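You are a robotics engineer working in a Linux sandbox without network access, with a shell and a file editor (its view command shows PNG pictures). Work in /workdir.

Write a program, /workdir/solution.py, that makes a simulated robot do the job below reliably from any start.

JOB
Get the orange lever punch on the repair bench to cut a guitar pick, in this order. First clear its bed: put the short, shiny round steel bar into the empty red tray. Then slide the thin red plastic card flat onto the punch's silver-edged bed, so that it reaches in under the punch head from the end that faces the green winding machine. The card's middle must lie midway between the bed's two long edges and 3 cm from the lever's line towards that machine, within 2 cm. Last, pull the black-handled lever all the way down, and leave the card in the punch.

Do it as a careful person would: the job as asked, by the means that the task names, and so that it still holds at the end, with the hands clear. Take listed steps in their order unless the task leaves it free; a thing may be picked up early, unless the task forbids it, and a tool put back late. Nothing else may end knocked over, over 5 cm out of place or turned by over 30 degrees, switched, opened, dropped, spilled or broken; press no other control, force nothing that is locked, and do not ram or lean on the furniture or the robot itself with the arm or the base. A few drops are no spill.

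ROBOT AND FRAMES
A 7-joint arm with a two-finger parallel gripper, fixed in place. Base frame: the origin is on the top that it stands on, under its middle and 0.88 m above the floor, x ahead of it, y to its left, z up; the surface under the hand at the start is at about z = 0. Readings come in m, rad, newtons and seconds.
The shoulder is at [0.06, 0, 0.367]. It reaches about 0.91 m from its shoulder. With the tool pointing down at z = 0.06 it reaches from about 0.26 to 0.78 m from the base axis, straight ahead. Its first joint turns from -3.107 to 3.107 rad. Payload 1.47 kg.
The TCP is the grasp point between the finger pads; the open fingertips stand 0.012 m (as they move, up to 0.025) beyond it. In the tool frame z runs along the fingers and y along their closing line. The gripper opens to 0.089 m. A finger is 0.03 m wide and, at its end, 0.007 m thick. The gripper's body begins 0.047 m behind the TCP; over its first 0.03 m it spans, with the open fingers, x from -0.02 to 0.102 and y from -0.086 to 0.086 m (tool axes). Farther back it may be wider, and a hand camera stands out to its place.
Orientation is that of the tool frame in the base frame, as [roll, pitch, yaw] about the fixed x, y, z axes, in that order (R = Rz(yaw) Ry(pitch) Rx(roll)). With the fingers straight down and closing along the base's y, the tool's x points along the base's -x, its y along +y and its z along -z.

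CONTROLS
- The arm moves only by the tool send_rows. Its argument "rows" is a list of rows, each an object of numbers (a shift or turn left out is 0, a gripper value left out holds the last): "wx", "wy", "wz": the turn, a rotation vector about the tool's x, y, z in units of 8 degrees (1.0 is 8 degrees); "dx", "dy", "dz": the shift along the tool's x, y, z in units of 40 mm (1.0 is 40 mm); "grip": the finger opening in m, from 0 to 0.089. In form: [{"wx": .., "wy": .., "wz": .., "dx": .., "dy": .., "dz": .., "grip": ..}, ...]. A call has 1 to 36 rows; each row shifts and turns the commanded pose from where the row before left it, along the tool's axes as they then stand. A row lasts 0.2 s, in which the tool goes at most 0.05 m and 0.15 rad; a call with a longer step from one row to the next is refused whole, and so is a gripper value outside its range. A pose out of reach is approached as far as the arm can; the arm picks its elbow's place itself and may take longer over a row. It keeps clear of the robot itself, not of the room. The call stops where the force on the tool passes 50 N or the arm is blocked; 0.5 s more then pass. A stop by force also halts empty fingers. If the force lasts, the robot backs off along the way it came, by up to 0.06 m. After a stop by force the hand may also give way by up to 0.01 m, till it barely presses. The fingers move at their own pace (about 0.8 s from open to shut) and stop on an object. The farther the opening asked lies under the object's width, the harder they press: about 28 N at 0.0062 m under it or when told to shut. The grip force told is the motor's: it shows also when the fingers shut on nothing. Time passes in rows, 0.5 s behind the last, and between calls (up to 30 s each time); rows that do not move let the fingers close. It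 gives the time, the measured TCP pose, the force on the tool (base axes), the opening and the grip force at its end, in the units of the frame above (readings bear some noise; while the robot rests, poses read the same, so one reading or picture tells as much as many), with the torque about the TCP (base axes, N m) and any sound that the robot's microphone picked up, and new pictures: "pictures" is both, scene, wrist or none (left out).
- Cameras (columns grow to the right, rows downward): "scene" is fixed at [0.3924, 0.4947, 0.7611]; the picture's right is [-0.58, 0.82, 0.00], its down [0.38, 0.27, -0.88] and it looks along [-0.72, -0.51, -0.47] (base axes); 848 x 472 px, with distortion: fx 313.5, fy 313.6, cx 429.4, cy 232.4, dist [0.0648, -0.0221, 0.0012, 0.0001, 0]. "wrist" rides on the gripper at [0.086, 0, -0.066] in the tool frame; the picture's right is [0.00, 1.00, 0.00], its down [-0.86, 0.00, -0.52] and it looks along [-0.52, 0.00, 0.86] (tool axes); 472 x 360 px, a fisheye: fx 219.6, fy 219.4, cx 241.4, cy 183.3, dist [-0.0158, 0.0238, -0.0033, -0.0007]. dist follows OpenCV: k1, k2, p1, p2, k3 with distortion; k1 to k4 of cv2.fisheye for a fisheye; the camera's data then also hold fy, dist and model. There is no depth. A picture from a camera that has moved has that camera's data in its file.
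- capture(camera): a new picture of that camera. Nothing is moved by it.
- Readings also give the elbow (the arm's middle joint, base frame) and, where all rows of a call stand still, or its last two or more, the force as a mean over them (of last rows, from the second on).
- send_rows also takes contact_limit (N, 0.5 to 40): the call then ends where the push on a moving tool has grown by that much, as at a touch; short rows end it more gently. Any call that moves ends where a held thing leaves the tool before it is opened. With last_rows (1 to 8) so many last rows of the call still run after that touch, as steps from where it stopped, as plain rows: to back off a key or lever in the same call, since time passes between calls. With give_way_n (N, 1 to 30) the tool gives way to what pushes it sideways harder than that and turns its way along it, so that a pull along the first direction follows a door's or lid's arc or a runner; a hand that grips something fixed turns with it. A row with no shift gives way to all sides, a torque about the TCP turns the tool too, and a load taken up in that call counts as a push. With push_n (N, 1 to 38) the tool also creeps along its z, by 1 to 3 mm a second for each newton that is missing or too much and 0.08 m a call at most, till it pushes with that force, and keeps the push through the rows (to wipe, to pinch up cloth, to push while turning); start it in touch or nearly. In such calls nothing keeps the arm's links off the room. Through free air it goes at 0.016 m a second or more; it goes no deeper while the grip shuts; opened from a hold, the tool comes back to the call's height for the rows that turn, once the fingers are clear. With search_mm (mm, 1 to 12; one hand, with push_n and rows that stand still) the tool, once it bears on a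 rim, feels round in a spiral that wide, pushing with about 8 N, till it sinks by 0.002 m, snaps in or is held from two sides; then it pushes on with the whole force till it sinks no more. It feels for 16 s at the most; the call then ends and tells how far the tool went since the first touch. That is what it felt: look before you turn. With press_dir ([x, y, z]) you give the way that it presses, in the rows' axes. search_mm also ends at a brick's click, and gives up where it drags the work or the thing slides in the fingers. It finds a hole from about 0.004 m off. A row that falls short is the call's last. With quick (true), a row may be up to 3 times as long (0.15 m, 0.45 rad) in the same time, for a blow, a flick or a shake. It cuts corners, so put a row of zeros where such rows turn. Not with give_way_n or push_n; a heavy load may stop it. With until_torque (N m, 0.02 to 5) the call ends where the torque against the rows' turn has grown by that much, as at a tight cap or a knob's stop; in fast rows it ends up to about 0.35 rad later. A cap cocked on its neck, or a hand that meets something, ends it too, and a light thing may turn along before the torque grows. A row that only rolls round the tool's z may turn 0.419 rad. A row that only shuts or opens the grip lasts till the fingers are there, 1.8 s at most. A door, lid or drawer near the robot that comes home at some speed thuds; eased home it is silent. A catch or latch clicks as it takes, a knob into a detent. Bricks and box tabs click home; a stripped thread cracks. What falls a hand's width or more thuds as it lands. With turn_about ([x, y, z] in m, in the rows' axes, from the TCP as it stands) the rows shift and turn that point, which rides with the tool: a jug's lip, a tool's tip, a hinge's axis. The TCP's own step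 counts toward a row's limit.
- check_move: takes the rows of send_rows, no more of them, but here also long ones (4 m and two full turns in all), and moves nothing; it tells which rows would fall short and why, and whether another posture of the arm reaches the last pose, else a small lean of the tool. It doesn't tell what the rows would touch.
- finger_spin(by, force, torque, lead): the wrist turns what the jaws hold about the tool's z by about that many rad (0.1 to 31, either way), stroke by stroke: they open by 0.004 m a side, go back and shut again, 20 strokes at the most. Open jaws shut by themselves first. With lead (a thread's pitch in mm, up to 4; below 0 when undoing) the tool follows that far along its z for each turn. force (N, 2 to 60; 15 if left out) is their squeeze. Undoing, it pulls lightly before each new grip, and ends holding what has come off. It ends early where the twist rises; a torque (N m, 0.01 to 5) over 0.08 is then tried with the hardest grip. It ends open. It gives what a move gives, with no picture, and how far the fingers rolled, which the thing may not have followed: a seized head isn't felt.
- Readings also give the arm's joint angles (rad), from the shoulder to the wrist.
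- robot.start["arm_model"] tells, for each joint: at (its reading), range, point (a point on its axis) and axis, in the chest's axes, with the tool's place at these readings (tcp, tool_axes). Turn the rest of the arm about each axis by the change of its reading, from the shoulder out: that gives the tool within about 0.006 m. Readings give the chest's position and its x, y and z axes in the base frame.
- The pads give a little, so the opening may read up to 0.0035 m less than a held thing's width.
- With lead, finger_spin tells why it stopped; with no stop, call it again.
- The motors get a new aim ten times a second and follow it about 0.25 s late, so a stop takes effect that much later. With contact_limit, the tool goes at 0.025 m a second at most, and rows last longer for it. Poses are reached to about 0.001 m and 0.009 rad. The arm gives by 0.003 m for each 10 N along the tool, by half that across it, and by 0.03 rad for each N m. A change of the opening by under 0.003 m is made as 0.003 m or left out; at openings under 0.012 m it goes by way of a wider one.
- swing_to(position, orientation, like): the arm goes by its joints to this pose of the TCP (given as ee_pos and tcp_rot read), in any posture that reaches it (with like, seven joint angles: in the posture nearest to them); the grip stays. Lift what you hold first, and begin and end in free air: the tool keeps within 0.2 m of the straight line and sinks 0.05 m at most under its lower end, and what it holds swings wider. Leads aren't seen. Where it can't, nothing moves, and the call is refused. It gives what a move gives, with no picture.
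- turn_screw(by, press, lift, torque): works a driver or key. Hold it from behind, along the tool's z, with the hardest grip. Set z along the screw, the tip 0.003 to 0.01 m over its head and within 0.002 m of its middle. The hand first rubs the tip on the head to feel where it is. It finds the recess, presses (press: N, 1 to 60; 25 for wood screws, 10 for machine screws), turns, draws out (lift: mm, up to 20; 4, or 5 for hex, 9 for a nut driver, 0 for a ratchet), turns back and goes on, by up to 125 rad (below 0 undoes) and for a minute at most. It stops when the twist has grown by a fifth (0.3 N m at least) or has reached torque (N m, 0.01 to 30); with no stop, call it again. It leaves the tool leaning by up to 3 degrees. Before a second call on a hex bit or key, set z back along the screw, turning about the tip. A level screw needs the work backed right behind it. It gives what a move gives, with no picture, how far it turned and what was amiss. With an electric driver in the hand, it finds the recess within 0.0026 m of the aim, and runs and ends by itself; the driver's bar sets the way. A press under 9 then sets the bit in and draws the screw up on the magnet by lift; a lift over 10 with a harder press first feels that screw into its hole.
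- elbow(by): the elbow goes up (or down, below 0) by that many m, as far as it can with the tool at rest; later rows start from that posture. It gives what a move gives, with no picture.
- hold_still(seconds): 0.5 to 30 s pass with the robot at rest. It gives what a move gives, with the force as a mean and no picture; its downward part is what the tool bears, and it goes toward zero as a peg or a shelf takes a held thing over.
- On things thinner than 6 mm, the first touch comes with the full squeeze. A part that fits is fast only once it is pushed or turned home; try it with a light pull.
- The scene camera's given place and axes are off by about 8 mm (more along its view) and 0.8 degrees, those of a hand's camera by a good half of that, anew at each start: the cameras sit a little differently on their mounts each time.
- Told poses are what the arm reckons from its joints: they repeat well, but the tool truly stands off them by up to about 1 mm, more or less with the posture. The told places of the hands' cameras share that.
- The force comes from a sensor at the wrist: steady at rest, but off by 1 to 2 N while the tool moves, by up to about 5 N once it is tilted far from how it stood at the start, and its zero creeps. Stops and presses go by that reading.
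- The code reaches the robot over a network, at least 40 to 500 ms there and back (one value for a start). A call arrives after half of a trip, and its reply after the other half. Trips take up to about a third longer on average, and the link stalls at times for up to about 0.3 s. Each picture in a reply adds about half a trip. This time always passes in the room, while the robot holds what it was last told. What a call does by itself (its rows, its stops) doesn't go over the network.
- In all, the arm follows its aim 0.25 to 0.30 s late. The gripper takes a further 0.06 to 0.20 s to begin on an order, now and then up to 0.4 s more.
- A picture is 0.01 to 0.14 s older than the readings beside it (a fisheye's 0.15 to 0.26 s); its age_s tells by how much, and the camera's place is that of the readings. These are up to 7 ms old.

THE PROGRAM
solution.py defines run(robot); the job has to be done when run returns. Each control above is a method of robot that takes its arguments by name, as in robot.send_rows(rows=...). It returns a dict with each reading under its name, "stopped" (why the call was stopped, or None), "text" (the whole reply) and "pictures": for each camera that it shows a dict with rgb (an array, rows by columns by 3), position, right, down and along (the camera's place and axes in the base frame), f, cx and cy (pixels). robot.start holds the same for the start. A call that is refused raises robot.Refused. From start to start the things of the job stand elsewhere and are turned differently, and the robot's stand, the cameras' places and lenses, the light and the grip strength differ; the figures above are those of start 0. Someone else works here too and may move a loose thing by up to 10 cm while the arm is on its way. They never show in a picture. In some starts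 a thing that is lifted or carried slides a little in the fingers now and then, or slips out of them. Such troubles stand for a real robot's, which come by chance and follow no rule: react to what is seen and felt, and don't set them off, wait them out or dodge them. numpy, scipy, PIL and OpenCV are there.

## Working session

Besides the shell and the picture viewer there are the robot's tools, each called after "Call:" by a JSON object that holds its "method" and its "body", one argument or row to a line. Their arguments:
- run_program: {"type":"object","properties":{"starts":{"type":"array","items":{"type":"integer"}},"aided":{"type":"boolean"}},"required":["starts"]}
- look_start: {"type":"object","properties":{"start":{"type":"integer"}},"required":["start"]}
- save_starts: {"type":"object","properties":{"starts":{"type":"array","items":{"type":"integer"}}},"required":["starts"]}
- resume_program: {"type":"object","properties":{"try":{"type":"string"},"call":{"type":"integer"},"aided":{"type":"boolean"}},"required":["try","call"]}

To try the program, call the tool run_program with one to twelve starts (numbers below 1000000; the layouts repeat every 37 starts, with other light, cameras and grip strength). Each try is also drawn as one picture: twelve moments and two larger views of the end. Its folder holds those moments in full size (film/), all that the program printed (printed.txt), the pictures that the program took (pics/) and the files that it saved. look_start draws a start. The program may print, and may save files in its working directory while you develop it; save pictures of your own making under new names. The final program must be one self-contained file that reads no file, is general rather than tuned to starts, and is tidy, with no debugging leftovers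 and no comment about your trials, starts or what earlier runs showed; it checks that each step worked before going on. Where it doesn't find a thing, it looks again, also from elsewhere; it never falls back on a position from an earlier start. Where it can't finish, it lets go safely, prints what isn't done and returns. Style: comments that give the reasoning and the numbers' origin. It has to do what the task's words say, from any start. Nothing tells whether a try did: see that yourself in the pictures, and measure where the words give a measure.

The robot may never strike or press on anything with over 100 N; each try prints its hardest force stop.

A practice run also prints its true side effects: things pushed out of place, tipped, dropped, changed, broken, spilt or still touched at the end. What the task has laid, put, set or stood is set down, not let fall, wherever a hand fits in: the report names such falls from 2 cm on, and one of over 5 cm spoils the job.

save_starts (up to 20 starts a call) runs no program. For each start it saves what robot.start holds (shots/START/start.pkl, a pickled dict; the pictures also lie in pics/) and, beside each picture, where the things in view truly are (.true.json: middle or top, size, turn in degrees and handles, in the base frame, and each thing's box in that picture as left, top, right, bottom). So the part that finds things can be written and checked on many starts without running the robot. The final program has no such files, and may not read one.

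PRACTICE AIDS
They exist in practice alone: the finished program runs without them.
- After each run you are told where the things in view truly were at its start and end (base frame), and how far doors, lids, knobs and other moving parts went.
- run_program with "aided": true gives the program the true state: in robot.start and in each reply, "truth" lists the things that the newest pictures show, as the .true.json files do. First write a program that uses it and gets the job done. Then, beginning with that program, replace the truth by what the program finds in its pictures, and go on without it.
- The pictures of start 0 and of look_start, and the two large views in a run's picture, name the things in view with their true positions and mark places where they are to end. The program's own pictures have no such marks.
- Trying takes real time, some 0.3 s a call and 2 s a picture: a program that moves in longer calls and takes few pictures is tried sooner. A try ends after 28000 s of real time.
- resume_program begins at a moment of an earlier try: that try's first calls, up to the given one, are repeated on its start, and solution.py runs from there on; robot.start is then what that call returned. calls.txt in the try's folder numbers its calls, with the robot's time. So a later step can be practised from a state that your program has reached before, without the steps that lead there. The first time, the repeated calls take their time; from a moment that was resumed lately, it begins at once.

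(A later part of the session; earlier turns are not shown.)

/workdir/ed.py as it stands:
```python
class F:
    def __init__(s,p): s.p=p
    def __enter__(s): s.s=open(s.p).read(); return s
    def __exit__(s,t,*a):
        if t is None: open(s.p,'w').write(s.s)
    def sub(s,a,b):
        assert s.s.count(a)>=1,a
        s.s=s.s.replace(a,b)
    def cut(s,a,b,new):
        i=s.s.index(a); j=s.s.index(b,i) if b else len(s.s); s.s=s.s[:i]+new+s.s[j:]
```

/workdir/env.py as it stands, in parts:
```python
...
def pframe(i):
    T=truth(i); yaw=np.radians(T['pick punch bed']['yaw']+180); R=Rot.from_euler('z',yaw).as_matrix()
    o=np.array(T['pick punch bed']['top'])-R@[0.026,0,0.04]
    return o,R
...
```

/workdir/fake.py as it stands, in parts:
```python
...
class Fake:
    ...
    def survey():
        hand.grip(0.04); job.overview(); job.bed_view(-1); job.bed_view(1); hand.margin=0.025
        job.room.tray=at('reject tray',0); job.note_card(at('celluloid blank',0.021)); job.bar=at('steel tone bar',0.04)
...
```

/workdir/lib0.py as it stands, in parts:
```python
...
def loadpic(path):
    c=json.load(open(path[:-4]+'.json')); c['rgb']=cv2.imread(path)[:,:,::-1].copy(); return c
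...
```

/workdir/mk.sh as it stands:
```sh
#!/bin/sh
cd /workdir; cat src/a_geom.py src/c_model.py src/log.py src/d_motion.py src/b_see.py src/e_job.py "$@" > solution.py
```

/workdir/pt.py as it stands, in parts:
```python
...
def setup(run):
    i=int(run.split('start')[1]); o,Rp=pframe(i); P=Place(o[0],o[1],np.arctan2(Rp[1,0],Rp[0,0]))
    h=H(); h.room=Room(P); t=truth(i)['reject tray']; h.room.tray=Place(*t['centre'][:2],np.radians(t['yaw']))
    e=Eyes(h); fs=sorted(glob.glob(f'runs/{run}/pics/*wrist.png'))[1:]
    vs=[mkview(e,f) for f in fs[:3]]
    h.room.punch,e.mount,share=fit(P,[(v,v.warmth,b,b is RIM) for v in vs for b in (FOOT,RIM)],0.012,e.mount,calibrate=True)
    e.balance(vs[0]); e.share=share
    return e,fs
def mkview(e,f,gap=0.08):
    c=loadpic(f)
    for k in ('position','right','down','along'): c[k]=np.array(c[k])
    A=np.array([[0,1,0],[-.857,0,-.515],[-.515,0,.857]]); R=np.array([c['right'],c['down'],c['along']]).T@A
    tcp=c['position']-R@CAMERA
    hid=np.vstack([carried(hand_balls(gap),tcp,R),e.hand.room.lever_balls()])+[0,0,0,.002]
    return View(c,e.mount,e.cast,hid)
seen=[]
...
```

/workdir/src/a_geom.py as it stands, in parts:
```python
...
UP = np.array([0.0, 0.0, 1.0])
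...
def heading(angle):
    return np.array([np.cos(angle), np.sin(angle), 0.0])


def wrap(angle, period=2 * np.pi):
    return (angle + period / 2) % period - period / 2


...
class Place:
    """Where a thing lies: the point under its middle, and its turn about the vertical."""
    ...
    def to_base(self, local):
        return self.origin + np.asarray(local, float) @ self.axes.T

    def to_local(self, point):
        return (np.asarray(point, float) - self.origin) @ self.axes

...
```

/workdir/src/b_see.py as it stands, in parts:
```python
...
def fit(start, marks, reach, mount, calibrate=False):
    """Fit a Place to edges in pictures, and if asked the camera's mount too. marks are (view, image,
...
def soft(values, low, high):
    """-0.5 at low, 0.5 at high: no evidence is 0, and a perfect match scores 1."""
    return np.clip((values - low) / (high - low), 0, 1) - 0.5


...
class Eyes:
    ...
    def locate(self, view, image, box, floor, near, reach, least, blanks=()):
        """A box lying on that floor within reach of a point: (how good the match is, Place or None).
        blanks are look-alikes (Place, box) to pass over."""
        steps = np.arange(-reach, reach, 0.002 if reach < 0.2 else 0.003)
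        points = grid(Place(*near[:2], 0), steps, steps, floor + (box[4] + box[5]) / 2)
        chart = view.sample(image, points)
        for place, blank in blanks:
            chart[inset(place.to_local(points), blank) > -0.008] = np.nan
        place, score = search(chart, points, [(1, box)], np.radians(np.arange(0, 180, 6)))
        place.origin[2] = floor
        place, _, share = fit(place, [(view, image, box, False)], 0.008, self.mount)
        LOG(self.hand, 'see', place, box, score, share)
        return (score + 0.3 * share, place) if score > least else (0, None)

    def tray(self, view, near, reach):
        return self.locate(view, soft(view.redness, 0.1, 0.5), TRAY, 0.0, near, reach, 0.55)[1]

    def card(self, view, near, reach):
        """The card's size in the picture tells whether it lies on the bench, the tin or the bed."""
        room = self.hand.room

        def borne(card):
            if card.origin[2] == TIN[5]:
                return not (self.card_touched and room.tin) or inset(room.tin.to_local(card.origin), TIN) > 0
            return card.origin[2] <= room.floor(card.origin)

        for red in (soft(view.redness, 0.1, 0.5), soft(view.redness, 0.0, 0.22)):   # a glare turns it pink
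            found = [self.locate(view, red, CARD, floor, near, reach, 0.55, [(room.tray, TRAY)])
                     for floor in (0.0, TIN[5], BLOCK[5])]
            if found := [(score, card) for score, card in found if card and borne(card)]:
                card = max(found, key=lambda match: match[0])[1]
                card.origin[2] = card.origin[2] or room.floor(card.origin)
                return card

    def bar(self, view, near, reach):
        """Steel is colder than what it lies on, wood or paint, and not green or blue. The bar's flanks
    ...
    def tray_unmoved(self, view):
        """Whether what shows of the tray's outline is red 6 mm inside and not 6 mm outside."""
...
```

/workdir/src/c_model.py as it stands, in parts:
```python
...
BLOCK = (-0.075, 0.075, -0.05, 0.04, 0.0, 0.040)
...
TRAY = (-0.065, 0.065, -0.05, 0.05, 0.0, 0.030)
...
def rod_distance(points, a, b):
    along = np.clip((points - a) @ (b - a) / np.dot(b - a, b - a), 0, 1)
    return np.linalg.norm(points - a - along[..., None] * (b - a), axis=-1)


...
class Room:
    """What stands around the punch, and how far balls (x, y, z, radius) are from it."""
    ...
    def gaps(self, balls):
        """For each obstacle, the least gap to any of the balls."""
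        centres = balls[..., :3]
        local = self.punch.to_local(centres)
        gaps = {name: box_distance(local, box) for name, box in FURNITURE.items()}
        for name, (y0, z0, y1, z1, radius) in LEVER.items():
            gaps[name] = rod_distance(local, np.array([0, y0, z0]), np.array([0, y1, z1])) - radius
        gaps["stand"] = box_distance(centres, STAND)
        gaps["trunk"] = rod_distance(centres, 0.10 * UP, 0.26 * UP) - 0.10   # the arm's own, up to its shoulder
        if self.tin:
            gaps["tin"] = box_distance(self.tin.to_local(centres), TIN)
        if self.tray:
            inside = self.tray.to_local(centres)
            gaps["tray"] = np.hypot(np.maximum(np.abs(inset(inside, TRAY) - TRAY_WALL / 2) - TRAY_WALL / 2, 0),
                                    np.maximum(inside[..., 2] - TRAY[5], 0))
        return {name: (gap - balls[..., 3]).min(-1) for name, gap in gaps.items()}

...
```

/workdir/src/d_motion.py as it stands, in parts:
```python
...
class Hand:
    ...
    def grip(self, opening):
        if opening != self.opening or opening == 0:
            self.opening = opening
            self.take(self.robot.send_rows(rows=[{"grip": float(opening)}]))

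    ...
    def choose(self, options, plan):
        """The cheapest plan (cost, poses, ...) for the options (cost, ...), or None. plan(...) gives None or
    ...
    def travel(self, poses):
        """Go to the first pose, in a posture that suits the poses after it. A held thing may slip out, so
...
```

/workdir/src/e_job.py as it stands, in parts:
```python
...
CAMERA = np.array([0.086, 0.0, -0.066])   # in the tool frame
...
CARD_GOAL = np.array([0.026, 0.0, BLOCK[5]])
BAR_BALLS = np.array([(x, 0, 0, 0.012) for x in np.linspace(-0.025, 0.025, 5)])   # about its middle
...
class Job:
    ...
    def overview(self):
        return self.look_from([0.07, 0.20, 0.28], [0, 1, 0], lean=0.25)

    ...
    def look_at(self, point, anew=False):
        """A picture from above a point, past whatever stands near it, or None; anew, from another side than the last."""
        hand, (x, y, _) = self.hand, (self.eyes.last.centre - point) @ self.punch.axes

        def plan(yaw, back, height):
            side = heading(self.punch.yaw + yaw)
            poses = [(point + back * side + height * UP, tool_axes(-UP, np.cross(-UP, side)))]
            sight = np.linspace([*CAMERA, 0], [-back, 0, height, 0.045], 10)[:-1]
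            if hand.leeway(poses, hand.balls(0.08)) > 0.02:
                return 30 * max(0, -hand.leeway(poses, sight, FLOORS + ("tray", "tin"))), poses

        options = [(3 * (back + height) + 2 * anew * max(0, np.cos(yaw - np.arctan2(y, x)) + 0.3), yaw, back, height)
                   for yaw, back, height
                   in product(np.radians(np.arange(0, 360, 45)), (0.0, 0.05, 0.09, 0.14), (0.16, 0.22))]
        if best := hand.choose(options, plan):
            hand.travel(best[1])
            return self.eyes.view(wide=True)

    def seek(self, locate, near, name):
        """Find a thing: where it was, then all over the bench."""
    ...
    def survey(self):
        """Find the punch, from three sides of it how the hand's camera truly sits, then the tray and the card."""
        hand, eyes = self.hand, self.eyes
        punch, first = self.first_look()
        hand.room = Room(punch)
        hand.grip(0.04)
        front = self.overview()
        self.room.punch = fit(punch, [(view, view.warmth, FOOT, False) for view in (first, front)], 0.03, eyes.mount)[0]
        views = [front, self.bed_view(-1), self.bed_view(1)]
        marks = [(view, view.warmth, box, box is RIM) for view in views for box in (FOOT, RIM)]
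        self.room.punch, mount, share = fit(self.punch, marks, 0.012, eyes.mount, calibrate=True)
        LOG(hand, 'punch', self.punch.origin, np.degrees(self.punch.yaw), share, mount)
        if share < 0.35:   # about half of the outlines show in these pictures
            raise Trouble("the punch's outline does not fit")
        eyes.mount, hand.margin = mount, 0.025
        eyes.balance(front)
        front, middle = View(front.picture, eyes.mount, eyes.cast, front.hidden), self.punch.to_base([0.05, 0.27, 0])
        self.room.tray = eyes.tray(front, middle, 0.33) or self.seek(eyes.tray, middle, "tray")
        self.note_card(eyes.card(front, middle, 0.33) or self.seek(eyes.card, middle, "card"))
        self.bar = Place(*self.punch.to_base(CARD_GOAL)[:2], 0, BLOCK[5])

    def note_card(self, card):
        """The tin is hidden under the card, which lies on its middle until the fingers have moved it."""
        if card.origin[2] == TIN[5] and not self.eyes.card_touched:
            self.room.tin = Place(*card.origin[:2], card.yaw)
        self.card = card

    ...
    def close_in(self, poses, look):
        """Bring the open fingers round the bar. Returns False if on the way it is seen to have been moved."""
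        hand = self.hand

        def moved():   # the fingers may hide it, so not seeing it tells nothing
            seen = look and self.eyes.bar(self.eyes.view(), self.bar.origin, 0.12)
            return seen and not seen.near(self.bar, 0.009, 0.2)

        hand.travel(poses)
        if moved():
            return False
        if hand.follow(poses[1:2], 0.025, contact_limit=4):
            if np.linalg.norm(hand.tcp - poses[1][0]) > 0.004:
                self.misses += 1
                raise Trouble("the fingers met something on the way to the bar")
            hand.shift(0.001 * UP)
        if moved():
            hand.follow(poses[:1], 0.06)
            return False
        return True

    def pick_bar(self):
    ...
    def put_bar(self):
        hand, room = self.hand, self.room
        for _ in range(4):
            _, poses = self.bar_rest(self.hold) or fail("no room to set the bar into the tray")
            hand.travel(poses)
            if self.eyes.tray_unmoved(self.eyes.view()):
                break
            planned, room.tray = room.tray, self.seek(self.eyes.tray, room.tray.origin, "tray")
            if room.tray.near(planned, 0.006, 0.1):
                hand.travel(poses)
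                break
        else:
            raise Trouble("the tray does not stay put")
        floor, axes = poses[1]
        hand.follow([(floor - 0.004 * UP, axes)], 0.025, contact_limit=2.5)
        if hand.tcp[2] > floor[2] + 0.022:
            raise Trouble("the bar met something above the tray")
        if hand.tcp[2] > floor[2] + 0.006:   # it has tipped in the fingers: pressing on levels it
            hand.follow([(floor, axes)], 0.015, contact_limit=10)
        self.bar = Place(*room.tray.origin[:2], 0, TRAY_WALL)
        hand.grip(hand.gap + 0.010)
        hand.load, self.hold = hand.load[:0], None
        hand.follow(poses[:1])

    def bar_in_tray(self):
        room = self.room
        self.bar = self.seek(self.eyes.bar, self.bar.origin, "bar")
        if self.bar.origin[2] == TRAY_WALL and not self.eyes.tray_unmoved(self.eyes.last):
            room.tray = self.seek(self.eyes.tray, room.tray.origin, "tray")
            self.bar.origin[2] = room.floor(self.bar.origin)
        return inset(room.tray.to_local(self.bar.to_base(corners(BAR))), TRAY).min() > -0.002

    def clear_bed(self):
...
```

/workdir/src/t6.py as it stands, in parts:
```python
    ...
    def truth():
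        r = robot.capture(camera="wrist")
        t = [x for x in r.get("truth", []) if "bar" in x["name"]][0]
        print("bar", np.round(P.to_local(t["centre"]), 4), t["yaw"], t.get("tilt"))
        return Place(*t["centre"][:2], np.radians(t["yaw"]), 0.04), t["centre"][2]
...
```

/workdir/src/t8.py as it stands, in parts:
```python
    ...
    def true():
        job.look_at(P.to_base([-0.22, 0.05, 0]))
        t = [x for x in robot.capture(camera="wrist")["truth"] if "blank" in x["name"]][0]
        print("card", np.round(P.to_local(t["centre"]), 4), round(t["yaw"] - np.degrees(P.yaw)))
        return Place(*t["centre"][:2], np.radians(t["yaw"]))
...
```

```bash
cd /workdir && ./py - <<'E'
from ed import F
with F('src/c_model.py') as f:
    f.sub('''        gaps["trunk"] = rod_distance(centres, 0.10 * UP, 0.26 * UP) - 0.10   # the arm's own, up to its shoulder
''','')
with F('src/b_see.py') as f:
    f.sub("TRAY, 0.0, near, reach, 0.55)[1]","TRAY, 0.0, near, reach + TRAY[1], 0.55)[1]")
with F('src/e_job.py') as f:
    f.cut('''        options = [(3 * (back + height) + 2 * anew''','''        if best := hand.choose(options, plan):
            hand.travel(best[1])
            return self.eyes.view(wide''','''        # Shut fingers hide whatever is not well on the camera's side of them.
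        options = [(3 * (abs(back) + height) + 20 * hand.holding * (back + 0.05)
                    + 2 * anew * max(0, np.cos(yaw - np.arctan2(y, x)) + 0.3), yaw, back, height)
                   for yaw, back, height
                   in product(np.radians(np.arange(0, 360, 45)), (-0.05, 0.0, 0.05, 0.09, 0.14), (0.16, 0.22, 0.28))]
''')
    f.sub('''            if self.eyes.tray_unmoved(self.eyes.view()):
                break
            planned, room.tray = room.tray, self.seek(self.eyes.tray, room.tray.origin, "tray")
''','''            if eyes.tray_unmoved(view := eyes.view()):
                break
            planned = room.tray
            room.tray = eyes.tray(view, planned.origin, 0.12) or self.seek(eyes.tray, planned.origin, "tray")
''')
    f.sub('''        hand, room = self.hand, self.room
        for _ in range(4):
            _, poses = self.bar_rest''','''        hand, eyes, room = self.hand, self.eyes, self.room
        for _ in range(4):
            _, poses = self.bar_rest''')
    f.sub('''            if np.linalg.norm(hand.tcp - poses[1][0]) > 0.004:
                self.misses += 1''','''            # Off the bed it may lie across the edge of something, which one finger then meets early.
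            if hand.tcp[2] - poses[1][0][2] > (0.003 if self.bar.origin[2] == BLOCK[5] else 0.009):
                self.misses += 1''')
    f.sub("eyes.tray(front, middle, 0.33)","eyes.tray(front, middle, 0.27)")
E
./mk.sh; cat > /tmp/g2.py <<'E'
exec(open('pt.py').read())
e,fs=setup('025_start185'); P=e.hand.room.punch
old=e.hand.room.tray.origin
for n in ('081','084','088','094','099','104'):
    f=f'runs/025_start185/pics/{n}_wrist.png'; v=mkview(e,f,0.022); seen.clear()
    r=e.tray(v,old,0.12); print(n,seen)
E
./py /tmp/g2.py
cat > /tmp/f13.py <<'E'
exec(open('fake.py').read().split("if __name__")[0])
def LOG(h,w,*a):
    if w=='choose': print('['+' '.join(f'{float(x):.2g}' for x in a[1:])+']',end=' ')
for i in map(int,sys.argv[1:]):
    r=Fake(i); job=r.job=Job(r); hand=job.hand; o,Rp=pframe(i); P=Place(o[0],o[1],np.arctan2(Rp[1,0],Rp[0,0])); hand.room=Room(P); T=truth(i)
    def at(n,z): return Place(*T[n]['centre'][:2],np.radians(T[n]['yaw']),z)
    e=job.eyes
    def view(wide=False): e.last=type("V",(),{"centre":hand.tcp+hand.axes@CAMERA}); return 1
    e.view=view
    hand.grip(0.04); job.overview(); hand.margin=0.025
    job.room.tray=at('reject tray',0); job.note_card(at('celluloid blank',0.021))
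    print('\n',i,P.to_local(job.room.tray.origin).round(2),end=' '); t=time.time()
    job.look_at(job.room.tray.origin); job.look_at(P.to_base(CARD_GOAL)); job.look_at(P.to_base(CARD_GOAL),1)
    r.width=0.022; hand.grip(0); hand.load=BAR_BALLS+[0.015,0,0.015,0]; print('held',end=' ')
    job.look_at(job.room.tray.origin); job.look_at(job.room.tray.origin,1); print(f'{time.time()-t:.0f}s',end='')
E
(timeout 550 ./py /tmp/f13.py 0 1 2 3 5 11 > /tmp/a.txt 2>&1 &  timeout 550 ./py /tmp/f13.py 10 18 20 22 24 29 > /tmp/b.txt 2>&1; wait); cat /tmp/a.txt /tmp/b.txt
```

```text
081 ['[-0.03  0.345 0.  ] 12 s0.69/0.18']
084 ['[-0.03  0.328 0.  ] 1 s0.53/0.19']
088 ['[0.01 0.327 0.  ] 11 s0.38/0.28']
094 ['[-0.007 0.308 0.  ] -78 s0.57/0.52']
099 ['[0.  0.286 0.  ] 12 s0.53/0.00']
104 ['[-0.008 0.311 0.  ] -79 s0.56/0.49']

 0 [-0.01  0.25  0.  ] [1.5 0 0.09 0.16] [0.62 5.5 0 0.16] [1.5 0.79 0 0.16] held [1.2 1.6 -0.05 0.28] [2.1 3.9 -0.05 0.28] 2s
 1 [-0.03  0.24  0.  ] [1.7 0 0.09 0.16] [0.62 5.5 0 0.16] [1.5 0.79 0 0.16] held [1.2 1.6 -0.05 0.28] [2.2 3.9 -0.05 0.28] 2s
 2 [0.07 0.19 0.  ] [0.82 0.79 0 0.22] [0.64 0 0 0.16] [1.6 3.9 -0.05 0.16] held [0.93 3.9 -0.05 0.22] [1.4 0 -0.05 0.28] 1s
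 3 [0.08 0.28 0.  ] [0.96 0 0.05 0.16] [0.62 5.5 0 0.16] [1.4 1.6 0 0.16] held [0.98 1.6 -0.05 0.22] [1.5 3.9 -0.05 0.22] 2s
 5 [0.06 0.28 0.  ] [2.8 0 0.09 0.16] [0.63 5.5 0 0.16] [1.5 0.79 0 0.16] held [1.9 2.4 -0.05 0.28] [3 0.79 -0.05 0.28] 2s
 11 [0.02 0.16 0.  ] [0.9 1.6 0 0.28] [0.73 0 0 0.16] [1.6 3.9 -0.05 0.16] held [1.4 0 -0.05 0.28] [2.3 1.6 -0.05 0.28] 1s
 10 [0.06 0.19 0.  ] [0.76 0 0 0.16] [0.61 5.5 0 0.16] [1.5 0.79 0 0.16] held [1.1 0.79 -0.05 0.28] [1.3 3.9 -0.05 0.22] 1s
 18 [-0.03  0.21  0.  ] [1.2 0 0.14 0.16] [0.6 5.5 0 0.16] [1.5 0.79 0 0.16] held [1.2 1.6 -0.05 0.28] [2 3.9 -0.05 0.28] 2s
 20 [0.02 0.28 0.  ] [1.3 0 0.09 0.16] [0.61 5.5 0 0.16] [1.4 1.6 0 0.16] held [1.4 2.4 -0.05 0.28] [2.6 4.7 -0.05 0.28] 2s
 22 [0.09 0.35 0.  ] [0.93 2.4 -0.05 0.16] [0.78 0 0 0.16] [1.6 3.9 -0.05 0.16] held [1 3.9 -0.05 0.22] [1.6 1.6 -0.05 0.28] 2s
 24 [0.02 0.18 0.  ] [0.91 1.6 0 0.28] [0.75 0 0 0.16] [1.6 3.9 -0.05 0.16] held [1.4 0 -0.05 0.28] [2.1 1.6 -0.05 0.28] 1s
 29 [0.12 0.37 0.  ] [3 2.4 -0.05 0.16] [0.79 0 0 0.16] [1.6 3.9 -0.05 0.16] held [1.9 3.1 -0.05 0.28] [3.2 5.5 -0.05 0.28] 2s
```

```bash
cd /workdir && ./py - <<'E'
from ed import F
with F('src/b_see.py') as f:
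    f.sub('''        place, _, share = fit(place, [(view, image, box, False)], 0.008, self.mount)''',
          '''        # Seen from the side, the flat search is off by up to the box's height.
        place, _, share = fit(place, [(view, image, box, False)], max(0.008, box[5] - box[4]), self.mount)''')
with F('src/e_job.py') as f:
    f.cut('''        # Shut fingers hide whatever''','''        if best := hand.choose(options, plan):
            hand.travel(best[1])
            return self.eyes.view(wide''','''        # Open fingers are looked through; shut ones hide whatever is not well on the camera's side of them.
        stands = (product((-0.05, 0.0), (0.16, 0.22, 0.28)) if hand.holding
                  else product((0.0, 0.05, 0.09, 0.14), (0.16, 0.22)))
        options = [(3 * (back + height) + 2 * anew * max(0, np.cos(yaw - np.arctan2(y, x)) + 0.3), yaw, back, height)
                   for yaw, (back, height) in product(np.radians(np.arange(0, 360, 45)), stands)]
''')
E
./mk.sh; ./py /tmp/g2.py
cat > /tmp/g3.py <<'E'
exec(open('pt.py').read())
import re
for run in sorted(glob.glob('runs/013*')+glob.glob('runs/019*')+glob.glob('runs/020*')):
    run=run[5:]; e,fs=setup(run); P=e.hand.room.punch; T=e.hand.room.tray
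    seen.clear(); r=e.tray(mkview(e,fs[0]),P.to_base([0.05,0.27,0]),0.27)
    out=f'{run} {np.round(1000*T.to_local(r.origin)[:2])} {np.degrees(wrap(r.yaw-T.yaw,np.pi)):.1f} {seen[0].split(" s")[-1]} |'
    for f in fs[3:11]:
        c=loadpic(f); p=T.to_local(np.array(c['position']))
        if p[2]<0.2 and np.hypot(*p[:2])<0.14:
            seen.clear(); r=e.tray(mkview(e,f,0.022),T.origin,0.12)
            out+=f' {f[-13:-10]} '+(f'{np.round(1000*T.to_local(r.origin)[:2])} {np.degrees(wrap(r.yaw-T.yaw,np.pi)):.1f} ' if r else 'None ')+seen[0].split(" s")[-1]
    print(out,flush=True)
E
timeout 550 ./py /tmp/g3.py
```

```text
081 ['[-0.024 0.32  0.  ] 12 s0.69/0.40']
084 ['[-0.027 0.323 0.  ] 11 s0.53/0.39']
088 ['[0.01 0.327 0.  ] 11 s0.38/0.28']
094 ['[-0.007 0.308 0.  ] -78 s0.57/0.52']
099 ['[-0.021 0.296 0.  ] 12 s0.53/0.36']
104 ['[-0.008 0.311 0.  ] -79 s0.56/0.48']
013_start37 [-2. -0.] 0.2 0.93/0.98 | 037 [-14. -15.] -89.5 0.64/0.44
013_start38 [3. 1.] 0.5 0.84/0.90 |
013_start39 [-0. -0.] -0.2 0.83/0.96 | 036 [ 0. -2.] 0.1 0.74/0.49
013_start40 [-3. -0.] 0.6 0.94/1.00 | 035 [11. 14.] -89.0 0.77/0.44
013_start41 [ 1. -1.] -0.8 0.93/0.99 | 033 None 0.54/0.44
013_start42 [-2. -2.] -0.1 0.95/0.98 | 040 [-2. -0.] 0.1 0.57/0.65
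013_start43 [2. 2.] 0.3 0.94/0.98 | 036 None 0.50/0.48
013_start44 [ 1. -0.] -0.2 0.94/0.94 | 032 [-2. -1.] -0.1 0.58/0.60
013_start45 [-2.  1.] -0.0 0.82/0.92 | 029 None 0.52/0.15
013_start46 [-0. -2.] -0.6 0.92/0.83 | 033 [-14.  16.] 89.5 0.74/0.44
013_start47 [0. 0.] 0.8 0.83/0.94 |
013_start48 [-2. -1.] 0.3 0.82/0.88 | 030 [-1.  0.] 1.0 0.63/0.62
019_start112 [ 1. -3.] 0.1 0.84/0.96 |
019_start113 [-1.  2.] -0.8 0.82/0.82 | 053 [-1. -1.] -0.4 0.74/0.48
019_start116 [ 0. -0.] 0.0 0.94/0.99 | 057 [-13. -15.] -89.6 0.76/0.44
019_start117 [-1. -3.] 0.1 0.93/0.90 | 056 [-18.  16.] -89.8 0.72/0.42
019_start131 [-0.  0.] -0.5 0.95/0.97 | 042 [-1.  2.] -0.4 0.75/0.53
019_start146 [-1. -0.] -0.0 0.94/0.93 | 042 [ 15. -17.] 89.6 0.69/0.43
020_start149 [-1. -1.] 0.3 0.84/0.94 | 049 [-1.  1.] 0.8 0.63/0.63
020_start150 [ 2. -1.] -1.2 0.83/0.84 | 057 [-0. -1.] 0.1 0.81/0.60
020_start151 [-2.  1.] 0.5 0.95/0.99 | 042 [13. 16.] -89.1 0.76/0.44
020_start154 [1. 1.] 0.1 0.92/0.98 | 086 [-1.  2.] 0.4 0.64/0.72
020_start168 [ 3. -0.] -0.2 0.95/0.96 | 055 [-12. -16.] -89.9 0.70/0.45
```

```bash
cd /workdir && ./py - <<'E'
from ed import F
with F('src/b_see.py') as f:
    f.sub('''        # Seen from the side, the flat search is off by up to the box's height.
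        place, _, share = fit(place, [(view, image, box, False)], max(0.008, box[5] - box[4]), self.mount)''',
          '''        place, _, share = fit(place, [(view, image, box, False)], 0.008, self.mount)''')
    f.cut('''    def tray(self, view''','''    def card(self, view''','''    def tray(self, view, near, reach):
        """Seen from the side or in part, the nearly square tray matches across its length too; so both
        ways are fitted, and more than two of its sides have to agree."""
        red = soft(view.redness, 0.1, 0.5)
        if rough := self.locate(view, red, TRAY, 0.0, near, reach + TRAY[1], 0.45)[1]:
            fits = [fit(Place(*rough.origin[:2], rough.yaw + angle), [(view, red, TRAY, False)], 0.03, self.mount)
                    for angle in (0, np.pi / 2)]
            tray, _, share = max(fits, key=lambda result: result[2])
            LOG(self.hand, 'see', tray, TRAY, min(r[2] for r in fits), share)
            return tray if share > 0.5 else None

''')
E
./mk.sh; ./py /tmp/g2.py; sed -i 's/seen\[0\]/seen[-1]/g' /tmp/g3.py; timeout 550 ./py /tmp/g3.py
```

```text
081 ['[-0.03  0.345 0.  ] 12 s0.69/0.18', '[-0.024 0.321 0.  ] 11 s0.19/0.43']
084 ['[-0.03  0.328 0.  ] 1 s0.53/0.19', '[-0.009 0.311 0.  ] -78 s0.39/0.46']
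088 ['[0.01 0.327 0.  ] 11 s0.38/0.28']
094 ['[-0.007 0.308 0.  ] -78 s0.57/0.52', '[-0.007 0.308 0.  ] -78 s0.43/0.52']
099 ['[0.  0.286 0.  ] 12 s0.53/0.00', '[-0.021 0.296 0.  ] 12 s0.36/0.36']
104 ['[-0.008 0.311 0.  ] -79 s0.56/0.49', '[-0.008 0.311 0.  ] -79 s0.38/0.49']
013_start37 [-2. -0.] 0.2 0.43/0.98 | 037 [ 1. -0.] 0.2 0.44/0.63
013_start38 [3. 1.] 0.5 0.44/0.95 |
013_start39 [-0. -0.] -0.2 0.44/0.96 | 036 None 0.42/0.50
013_start40 [-3. -0.] 0.7 0.44/1.00 | 035 [-3. -1.] 0.7 0.44/0.72
013_start41 [ 1. -1.] -0.8 0.44/0.98 | 033 [-1. -1.] -0.7 0.44/0.69
013_start42 [-2. -2.] -0.0 0.44/0.98 | 040 [-2. -0.] -0.0 0.47/0.65
013_start43 [2. 2.] 0.4 0.44/0.99 | 036 None 0.30/0.48
013_start44 [ 0. -0.] -0.2 0.44/0.96 | 032 [-2. -1.] -0.1 0.42/0.60
013_start45 [-2.  1.] -0.0 0.43/0.92 | 029 None 0.17/0.20
013_start46 [-0. -2.] -0.5 0.44/0.83 | 033 [ 1. -0.] -0.6 0.44/0.72
013_start47 [0. 0.] 0.7 0.43/0.97 |
013_start48 [-2. -1.] 0.3 0.41/0.90 | 030 [-0.  0.] 1.0 0.41/0.62
019_start112 [ 0. -3.] 0.1 0.44/0.96 |
019_start113 [-1.  2.] -0.8 0.44/0.82 | 053 None 0.40/0.47
019_start116 [ 0. -0.] 0.1 0.43/0.98 | 057 [2. 0.] 0.2 0.44/0.75
019_start117 [-1. -3.] -0.1 0.43/0.90 | 056 None 0.42/0.49
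019_start131 [-0.  0.] -0.5 0.42/0.97 | 042 [-1.  2.] -0.4 0.43/0.53
019_start146 [-1. -0.] -0.1 0.45/0.93 | 042 [-0. -2.] -0.0 0.44/0.68
020_start149 [-1. -1.] 0.3 0.44/0.94 | 049 [-1.  1.] 0.7 0.34/0.62
020_start150 [ 2. -1.] -1.1 0.42/0.85 | 057 [-0. -1.] 0.1 0.43/0.60
020_start151 [-2.  1.] 0.5 0.43/0.99 | 042 [-2.  0.] 0.7 0.44/0.74
020_start154 [1. 1.] 0.2 0.44/0.97 | 086 [-1.  2.] 0.4 0.43/0.72
020_start168 [ 3. -0.] -0.2 0.43/0.95 | 055 [ 3. -1.] 0.2 0.45/0.74
```

```bash
cd /workdir && cat > src/t10.py <<'E'

def run(robot):
    job = Job(robot); job.survey(); rng = np.random.default_rng(int(robot.start["pictures"]["wrist"]["rgb"].sum()))
    job.bar_in_tray(); job.pick_bar(); true = job.room.tray
    while True:
        p = true.origin + rng.uniform(0.04, 0.1) * heading(rng.uniform(0, 7)); u, v, _ = job.punch.to_local(p)
        if -0.04 < u < 0.12 and 0.17 < v < 0.37: break
    job.room.tray = Place(*p[:2], true.yaw + rng.uniform(-0.5, 0.5)); t = job.hand.now["clock"]
    try:
        job.clear_bed()
    except Trouble as trouble:
        print(trouble)
    print("believed", np.round(true.to_local(p), 3), "found", np.round(true.to_local(job.room.tray.origin), 3), round(np.degrees(wrap(job.room.tray.yaw - true.yaw, np.pi))), "took", round(job.hand.now["clock"] - t))
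E
./mk.sh src/t10.py
```

```text
(no output)
```

Call:
{"method": "run_program", "body": {
  "starts": [222,233,227,224,246,251,242],
  "aided": true
}}

```text
start 222: the program ran to its end; ended at 110 s after 53 calls; force stops 0; side effects: none; picture: runs/026_start222/film.png
truly, at the start (base frame, m): steel tone bar middle [0.273, -0.425, 0.052], turned 53.0 degrees; reject tray middle [0.229, -0.192, 0.015], turned -81.0 degrees; celluloid blank middle [0.1, -0.2, 0.022], turned -90.0 degrees; pick punch bed top [0.266, -0.44, 0.04], turned 180.0 degrees; pick punch lever middle [0.24, -0.385, 0.155], turned to -0.0 degrees (shut 0.0, open 27.0); pickup winder crank middle [0.478, -0.43, 0.122], turned to 0.0 degrees (shut 0.0, open 360.0); sponge middle [0.44, -0.22, 0.016]
truly, at the end (base frame, m): steel tone bar middle [0.228, -0.194, 0.014], turned 10.0 degrees; reject tray middle [0.229, -0.192, 0.015], turned -81.0 degrees; celluloid blank middle [0.1, -0.2, 0.022], turned -90.0 degrees; pick punch bed top [0.266, -0.44, 0.04], turned 180.0 degrees; pick punch lever middle [0.24, -0.385, 0.155], turned to -0.0 degrees (shut 0.0, open 27.0); sponge middle [0.44, -0.22, 0.016]; pickup winder crank middle [0.478, -0.43, 0.122], turned to 0.0 degrees (shut 0.0, open 360.0); guitar polish tin middle [0.1, -0.2, 0.011], turned -90.0 degrees; pickup bobbin middle [0.618, -0.42, 0.1], turned to -0.0 degrees (shut 0.0, open 360.0); felt dauber middle [0.39, 0.045, 0.029], turned -90.0 degrees; guitar tuner middle [0.7, -0.25, 0.019], turned 180.0 degrees; oil dish middle [0.5, 0.045, 0.013], turned -90.0 degrees; guitar tuner power switch middle [0.718, -0.229, 0.039], turned to -0.0 degrees (shut 0.0, open 24.0)
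truly, parts that move: pick punch lever turns from 0 (shut) to 27 (open) degrees: -0 at the start, -0 to -0 on the way, -0 at the end; pickup winder crank turns from 0 (shut) to 360 (open) degrees: 0 at the start, 0 to 0 on the way, 0 at the end; pickup bobbin turns from 0 (shut) to 360 (open) degrees: -0 at the start, -0 to -0 on the way, -0 at the end; pickup winder zero button slides from 0 (shut) to 3 (open) mm: -0 at the start, -0 to -0 on the way, -0 at the end; guitar tuner power switch turns from 0 (shut) to 24 (open) degrees: -0 at the start, -0 to -0 on the way, -0 at the end
believed [-0.056  0.014  0.   ] found [-0.001  0.     0.   ] 0 took 42

start 233: the program ran to its end; ended at 84 s after 30 calls; force stops 0; side effects: none; picture: runs/026_start233/film.png
truly, at the start (base frame, m): steel tone bar middle [0.428, 0.274, 0.052], turned -126.0 degrees; reject tray middle [0.278, 0.256, 0.015], turned 95.0 degrees; celluloid blank middle [0.2, 0.1, 0.022], turned 0.0 degrees; pick punch bed top [0.44, 0.266, 0.04], turned -90.0 degrees; pick punch lever middle [0.385, 0.24, 0.155], turned to -0.0 degrees (shut 0.0, open 27.0); pickup winder crank middle [0.43, 0.478, 0.122], turned to 0.0 degrees (shut 0.0, open 360.0)
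truly, at the end (base frame, m): steel tone bar middle [0.369, 0.326, 0.016], turned -61.0 degrees; reject tray middle [0.278, 0.256, 0.015], turned 95.0 degrees; celluloid blank middle [0.2, 0.1, 0.022], turned 0.0 degrees; pick punch bed top [0.44, 0.266, 0.04], turned -90.0 degrees; pick punch lever middle [0.385, 0.24, 0.155], turned to -0.0 degrees (shut 0.0, open 27.0); pickup winder crank middle [0.43, 0.478, 0.122], turned to 0.0 degrees (shut 0.0, open 360.0); sponge middle [0.22, 0.44, 0.016]; pickup winder zero button middle [0.387, 0.55, 0.058], slid to -0.0 (shut 0.0, open 0.003); pickup bobbin middle [0.42, 0.618, 0.1], turned to -0.0 degrees (shut 0.0, open 360.0); guitar polish tin middle [0.2, 0.1, 0.011], turned 0.0 degrees; felt dauber middle [-0.045, 0.39, 0.029], turned 0.0 degrees; oil dish middle [-0.045, 0.5, 0.013], turned 0.0 degrees
truly, parts that move: pick punch lever turns from 0 (shut) to 27 (open) degrees: -0 at the start, -0 to -0 on the way, -0 at the end; pickup winder crank turns from 0 (shut) to 360 (open) degrees: 0 at the start, 0 to 0 on the way, 0 at the end; pickup winder zero button slides from 0 (shut) to 3 (open) mm: -0 at the start, -0 to -0 on the way, -0 at the end; pickup bobbin turns from 0 (shut) to 360 (open) degrees: -0 at the start, -0 to -0 on the way, -0 at the end
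the held thing left the tool; the commanded pose is now the measured one
believed [0.032 0.036 0.   ] found [0.032 0.036 0.   ] 12 took 7

start 227: the program ran to its end; ended at 66 s after 31 calls; force stops 0; side effects: slide bar is still touched; picture: runs/026_start227/film.png
truly, at the start (base frame, m): steel tone bar middle [0.173, -0.446, 0.05], turned -14.0 degrees; reject tray middle [0.197, -0.158, 0.015], turned 164.0 degrees; celluloid blank middle [0.0, -0.2, 0.022], turned -90.0 degrees; pick punch bed top [0.166, -0.44, 0.04], turned -180.0 degrees; pick punch lever middle [0.14, -0.385, 0.155], turned to -0.0 degrees (shut 0.0, open 27.0)
truly, at the end (base frame, m): steel tone bar middle [0.199, -0.452, 0.084], turned 1.0 degrees; reject tray middle [0.197, -0.158, 0.015], turned 164.0 degrees; celluloid blank middle [0.0, -0.2, 0.022], turned -90.0 degrees; pick punch lever middle [0.14, -0.385, 0.155], turned to -0.0 degrees (shut 0.0, open 27.0); pickup winder crank middle [0.378, -0.43, 0.122], turned to 0.0 degrees (shut 0.0, open 360.0); sponge middle [0.34, -0.22, 0.016]; guitar polish tin middle [0.0, -0.2, 0.011], turned -90.0 degrees
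truly, parts that move: pick punch lever turns from 0 (shut) to 27 (open) degrees: -0 at the start, -0 to -0 on the way, -0 at the end; pickup winder crank turns from 0 (shut) to 360 (open) degrees: 0 at the start, 0 to 0 on the way, 0 at the end; pickup winder zero button slides from 0 (shut) to 3 (open) mm: -0 at the start, -0 to -0 on the way, -0 at the end; pickup bobbin turns from 0 (shut) to 360 (open) degrees: -0 at the start, -0 to -0 on the way, -0 at the end
no room to set the bar into the tray
believed [ 0.043 -0.009  0.   ] found [ 0.043 -0.009  0.   ] -5 took 0

start 224: the program crashed; ended at 74 s after 30 calls; force stops 1, the hardest at 59 N; side effects: slide bar is still touched; picture: runs/026_start224/film.png
truly, at the start (base frame, m): steel tone bar middle [0.228, -0.435, 0.052], turned 86.0 degrees; reject tray middle [0.263, -0.254, 0.015], turned -7.0 degrees; celluloid blank middle [0.05, -0.2, 0.022], turned -90.0 degrees; pick punch bed top [0.216, -0.44, 0.04], turned 180.0 degrees; pick punch lever middle [0.19, -0.385, 0.155], turned to -0.0 degrees (shut 0.0, open 27.0); pickup winder crank middle [0.428, -0.43, 0.122], turned to 0.0 degrees (shut 0.0, open 360.0); pickup bobbin middle [0.568, -0.42, 0.1], turned to -0.0 degrees (shut 0.0, open 360.0); pickup winder zero button middle [0.5, -0.387, 0.058], slid to -0.0 (shut 0.0, open 0.003)
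truly, at the end (base frame, m): steel tone bar middle [0.231, -0.433, 0.052], turned 79.0 degrees; reject tray middle [0.263, -0.254, 0.015], turned -7.0 degrees; celluloid blank middle [0.05, -0.2, 0.022], turned -90.0 degrees; pick punch bed top [0.216, -0.44, 0.04], turned 180.0 degrees; pick punch lever middle [0.19, -0.385, 0.155], turned to -0.0 degrees (shut 0.0, open 27.0); pickup winder crank middle [0.428, -0.43, 0.122], turned to 0.0 degrees (shut 0.0, open 360.0); sponge middle [0.39, -0.22, 0.016]; pickup winder zero button middle [0.5, -0.387, 0.058], slid to -0.0 (shut 0.0, open 0.003); guitar polish tin middle [0.05, -0.2, 0.011], turned -90.0 degrees; pickup bobbin middle [0.568, -0.42, 0.1], turned to -0.0 degrees (shut 0.0, open 360.0)
truly, parts that move: pick punch lever turns from 0 (shut) to 27 (open) degrees: -0 at the start, -0 to -0 on the way, -0 at the end; pickup winder crank turns from 0 (shut) to 360 (open) degrees: 0 at the start, 0 to 0 on the way, 0 at the end; pickup bobbin turns from 0 (shut) to 360 (open) degrees: -0 at the start, -0 to -0 on the way, -0 at the end; pickup winder zero button slides from 0 (shut) to 3 (open) mm: -0 at the start, -0 to -0 on the way, -0 at the end
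Traceback (most recent call last):
  File "solution.py", line 1358, in run
    job.bar_in_tray(); job.pick_bar(); true = job.room.tray
                       ~~~~~~~~~~~~^^
  File "solution.py", line 1033, in pick_bar
    hand.follow([(hand.aim[0] + 0.008 * UP, hand.aim[1])] + poses[3:], 0.06)
    ~~~~~~~~~~~^^^^^^^^^^^^^^^^^^^^^^^^^^^^^^^^^^^^^^^^^^^^^^^^^^^^^^^^^^^^^
  File "solution.py", line 338, in follow
    if self.take(self.robot.send_rows(rows=rows[first:first + 36], **options), "contact_limit" in options):
       ~~~~~~~~~^^^^^^^^^^^^^^^^^^^^^^^^^^^^^^^^^^^^^^^^^^^^^^^^^^^^^^^^^^^^^^^^^^^^^^^^^^^^^^^^^^^^^^^^^^
  File "solution.py", line 319, in take
    raise Trouble(reply["stopped"])
<run_path>.Trouble: stopped in row 5: the force on the tool passed its limit at 59 N (the readings are from after the stop); the commanded pose is now the measured one

start 246: the program ran to its end; ended at 104 s after 46 calls; force stops 0; side effects: none; picture: runs/026_start246/film.png
truly, at the start (base frame, m): steel tone bar middle [0.285, -0.44, 0.053], turned -90.0 degrees; reject tray middle [0.256, -0.263, 0.015], turned 160.0 degrees; celluloid blank middle [0.1, -0.2, 0.022], turned -90.0 degrees; pick punch bed top [0.266, -0.44, 0.04], turned 180.0 degrees; pick punch lever middle [0.24, -0.385, 0.155], turned to -0.0 degrees (shut 0.0, open 27.0)
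truly, at the end (base frame, m): steel tone bar middle [0.257, -0.264, 0.014], turned -18.0 degrees; reject tray middle [0.256, -0.264, 0.015], turned 160.0 degrees; celluloid blank middle [0.1, -0.2, 0.022], turned -90.0 degrees; pick punch bed top [0.266, -0.44, 0.04], turned 180.0 degrees; pick punch lever middle [0.24, -0.385, 0.155], turned to -0.0 degrees (shut 0.0, open 27.0); sponge middle [0.44, -0.22, 0.016]; pickup winder crank middle [0.478, -0.43, 0.122], turned to 0.0 degrees (shut 0.0, open 360.0); guitar polish tin middle [0.1, -0.2, 0.011], turned -90.0 degrees; pickup winder zero button middle [0.55, -0.387, 0.058], slid to -0.0 (shut 0.0, open 0.003); felt dauber middle [0.39, 0.045, 0.029], turned -90.0 degrees; pickup bobbin middle [0.618, -0.42, 0.1], turned to -0.0 degrees (shut 0.0, open 360.0); oil dish middle [0.5, 0.045, 0.013], turned -90.0 degrees; guitar tuner middle [0.7, -0.25, 0.019], turned 180.0 degrees; guitar tuner power switch middle [0.718, -0.229, 0.039], turned to -0.0 degrees (shut 0.0, open 24.0)
truly, parts that move: pick punch lever turns from 0 (shut) to 27 (open) degrees: -0 at the start, -0 to -0 on the way, -0 at the end; pickup winder crank turns from 0 (shut) to 360 (open) degrees: 0 at the start, 0 to 0 on the way, 0 at the end; pickup winder zero button slides from 0 (shut) to 3 (open) mm: -0 at the start, -0 to -0 on the way, -0 at the end; pickup bobbin turns from 0 (shut) to 360 (open) degrees: -0 at the start, -0 to -0 on the way, -0 at the end; guitar tuner power switch turns from 0 (shut) to 24 (open) degrees: -0 at the start, -0 to -0 on the way, -0 at the end
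believed [-0.033 -0.024  0.   ] found [-0.001 -0.002  0.   ] 1 took 26

start 251: the program ran to its end; ended at 101 s after 47 calls; force stops 0; side effects: none; picture: runs/026_start251/film.png
truly, at the start (base frame, m): steel tone bar middle [0.176, -0.433, 0.052], turned 66.0 degrees; reject tray middle [0.258, -0.072, 0.015], turned -29.0 degrees; celluloid blank middle [0.0, -0.2, 0.022], turned -90.0 degrees; pick punch bed top [0.166, -0.44, 0.04], turned -180.0 degrees; pick punch lever middle [0.14, -0.385, 0.155], turned to -0.0 degrees (shut 0.0, open 27.0); pickup winder crank middle [0.378, -0.43, 0.122], turned to 0.0 degrees (shut 0.0, open 360.0)
truly, at the end (base frame, m): steel tone bar middle [0.253, -0.067, 0.014], turned -30.0 degrees; reject tray middle [0.258, -0.072, 0.015], turned -29.0 degrees; celluloid blank middle [0.0, -0.2, 0.022], turned -90.0 degrees; pick punch bed top [0.166, -0.44, 0.04], turned -180.0 degrees; pick punch lever middle [0.14, -0.385, 0.155], turned to -0.0 degrees (shut 0.0, open 27.0); felt dauber middle [0.29, 0.045, 0.029], turned -90.0 degrees; oil dish middle [0.4, 0.045, 0.013], turned -90.0 degrees; sponge middle [0.34, -0.22, 0.016]; guitar tuner power switch middle [0.618, -0.229, 0.039], turned to -0.0 degrees (shut 0.0, open 24.0); guitar tuner middle [0.6, -0.25, 0.019], turned -180.0 degrees; pliers middle [0.652, 0.034, 0.008], turned -90.0 degrees; pickup winder crank middle [0.378, -0.43, 0.122], turned to 0.0 degrees (shut 0.0, open 360.0); pickup bobbin middle [0.518, -0.42, 0.1], turned to -0.0 degrees (shut 0.0, open 360.0); guitar polish tin middle [0.0, -0.2, 0.011], turned -90.0 degrees
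truly, parts that move: pick punch lever turns from 0 (shut) to 27 (open) degrees: -0 at the start, -0 to -0 on the way, -0 at the end; pickup winder crank turns from 0 (shut) to 360 (open) degrees: 0 at the start, 0 to 0 on the way, 0 at the end; pickup bobbin turns from 0 (shut) to 360 (open) degrees: -0 at the start, -0 to -0 on the way, -0 at the end; pickup winder zero button slides from 0 (shut) to 3 (open) mm: -0 at the start, -0 to -0 on the way, -0 at the end; guitar tuner power switch turns from 0 (shut) to 24 (open) degrees: -0 at the start, -0 to -0 on the way, -0 at the end
believed [-0.003  0.077  0.   ] found [ 0.001 -0.     0.   ] 0 took 28

start 242: the program crashed; ended at 61 s after 23 calls; force stops 0; side effects: slide bar is still touched; picture: runs/026_start242/film.png
truly, at the start (base frame, m): steel tone bar middle [0.522, -0.124, 0.052], turned 108.0 degrees; reject tray middle [0.296, 0.076, 0.015], turned -144.0 degrees; celluloid blank middle [0.212, -0.071, 0.022], turned -45.0 degrees; pick punch bed top [0.499, -0.123, 0.04], turned -135.0 degrees; pick punch lever middle [0.442, -0.103, 0.155], turned to -0.0 degrees (shut 0.0, open 27.0); vinyl record middle [0.142, -0.481, 0.394], turned -45.0 degrees; empty record sleeve middle [0.142, -0.481, 0.392], turned -45.0 degrees
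truly, at the end (base frame, m): steel tone bar middle [0.523, -0.125, 0.052], turned 108.0 degrees; reject tray middle [0.296, 0.076, 0.015], turned -144.0 degrees; celluloid blank middle [0.212, -0.071, 0.022], turned -45.0 degrees; pick punch bed top [0.499, -0.123, 0.04], turned -135.0 degrees; pick punch lever middle [0.442, -0.103, 0.155], turned to -0.0 degrees (shut 0.0, open 27.0); pickup winder crank middle [0.642, 0.034, 0.122], turned to 0.0 degrees (shut 0.0, open 360.0); pickup winder zero button middle [0.662, 0.116, 0.058], slid to -0.0 (shut 0.0, open 0.003); sponge middle [0.467, 0.156, 0.016]; pickup bobbin middle [0.734, 0.14, 0.1], turned to -0.0 degrees (shut 0.0, open 360.0); guitar polish tin middle [0.212, -0.071, 0.011], turned -45.0 degrees
truly, parts that move: pick punch lever turns from 0 (shut) to 27 (open) degrees: -0 at the start, -0 to -0 on the way, -0 at the end; pickup winder crank turns from 0 (shut) to 360 (open) degrees: 0 at the start, 0 to 0 on the way, 0 at the end; pickup winder zero button slides from 0 (shut) to 3 (open) mm: -0 at the start, -0 to -0 on the way, -0 at the end; pickup bobbin turns from 0 (shut) to 360 (open) degrees: -0 at the start, -0 to -0 on the way, -0 at the end
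Traceback (most recent call last):
  File "solution.py", line 1358, in run
    job.bar_in_tray(); job.pick_bar(); true = job.room.tray
                       ~~~~~~~~~~~~^^
  File "solution.py", line 1023, in pick_bar
    if self.close_in(poses, look):
       ~~~~~~~~~~~~~^^^^^^^^^^^^^
  File "solution.py", line 1008, in close_in
    raise Trouble("the fingers met something on the way to the bar")
<run_path>.Trouble: the fingers met something on the way to the bar
```

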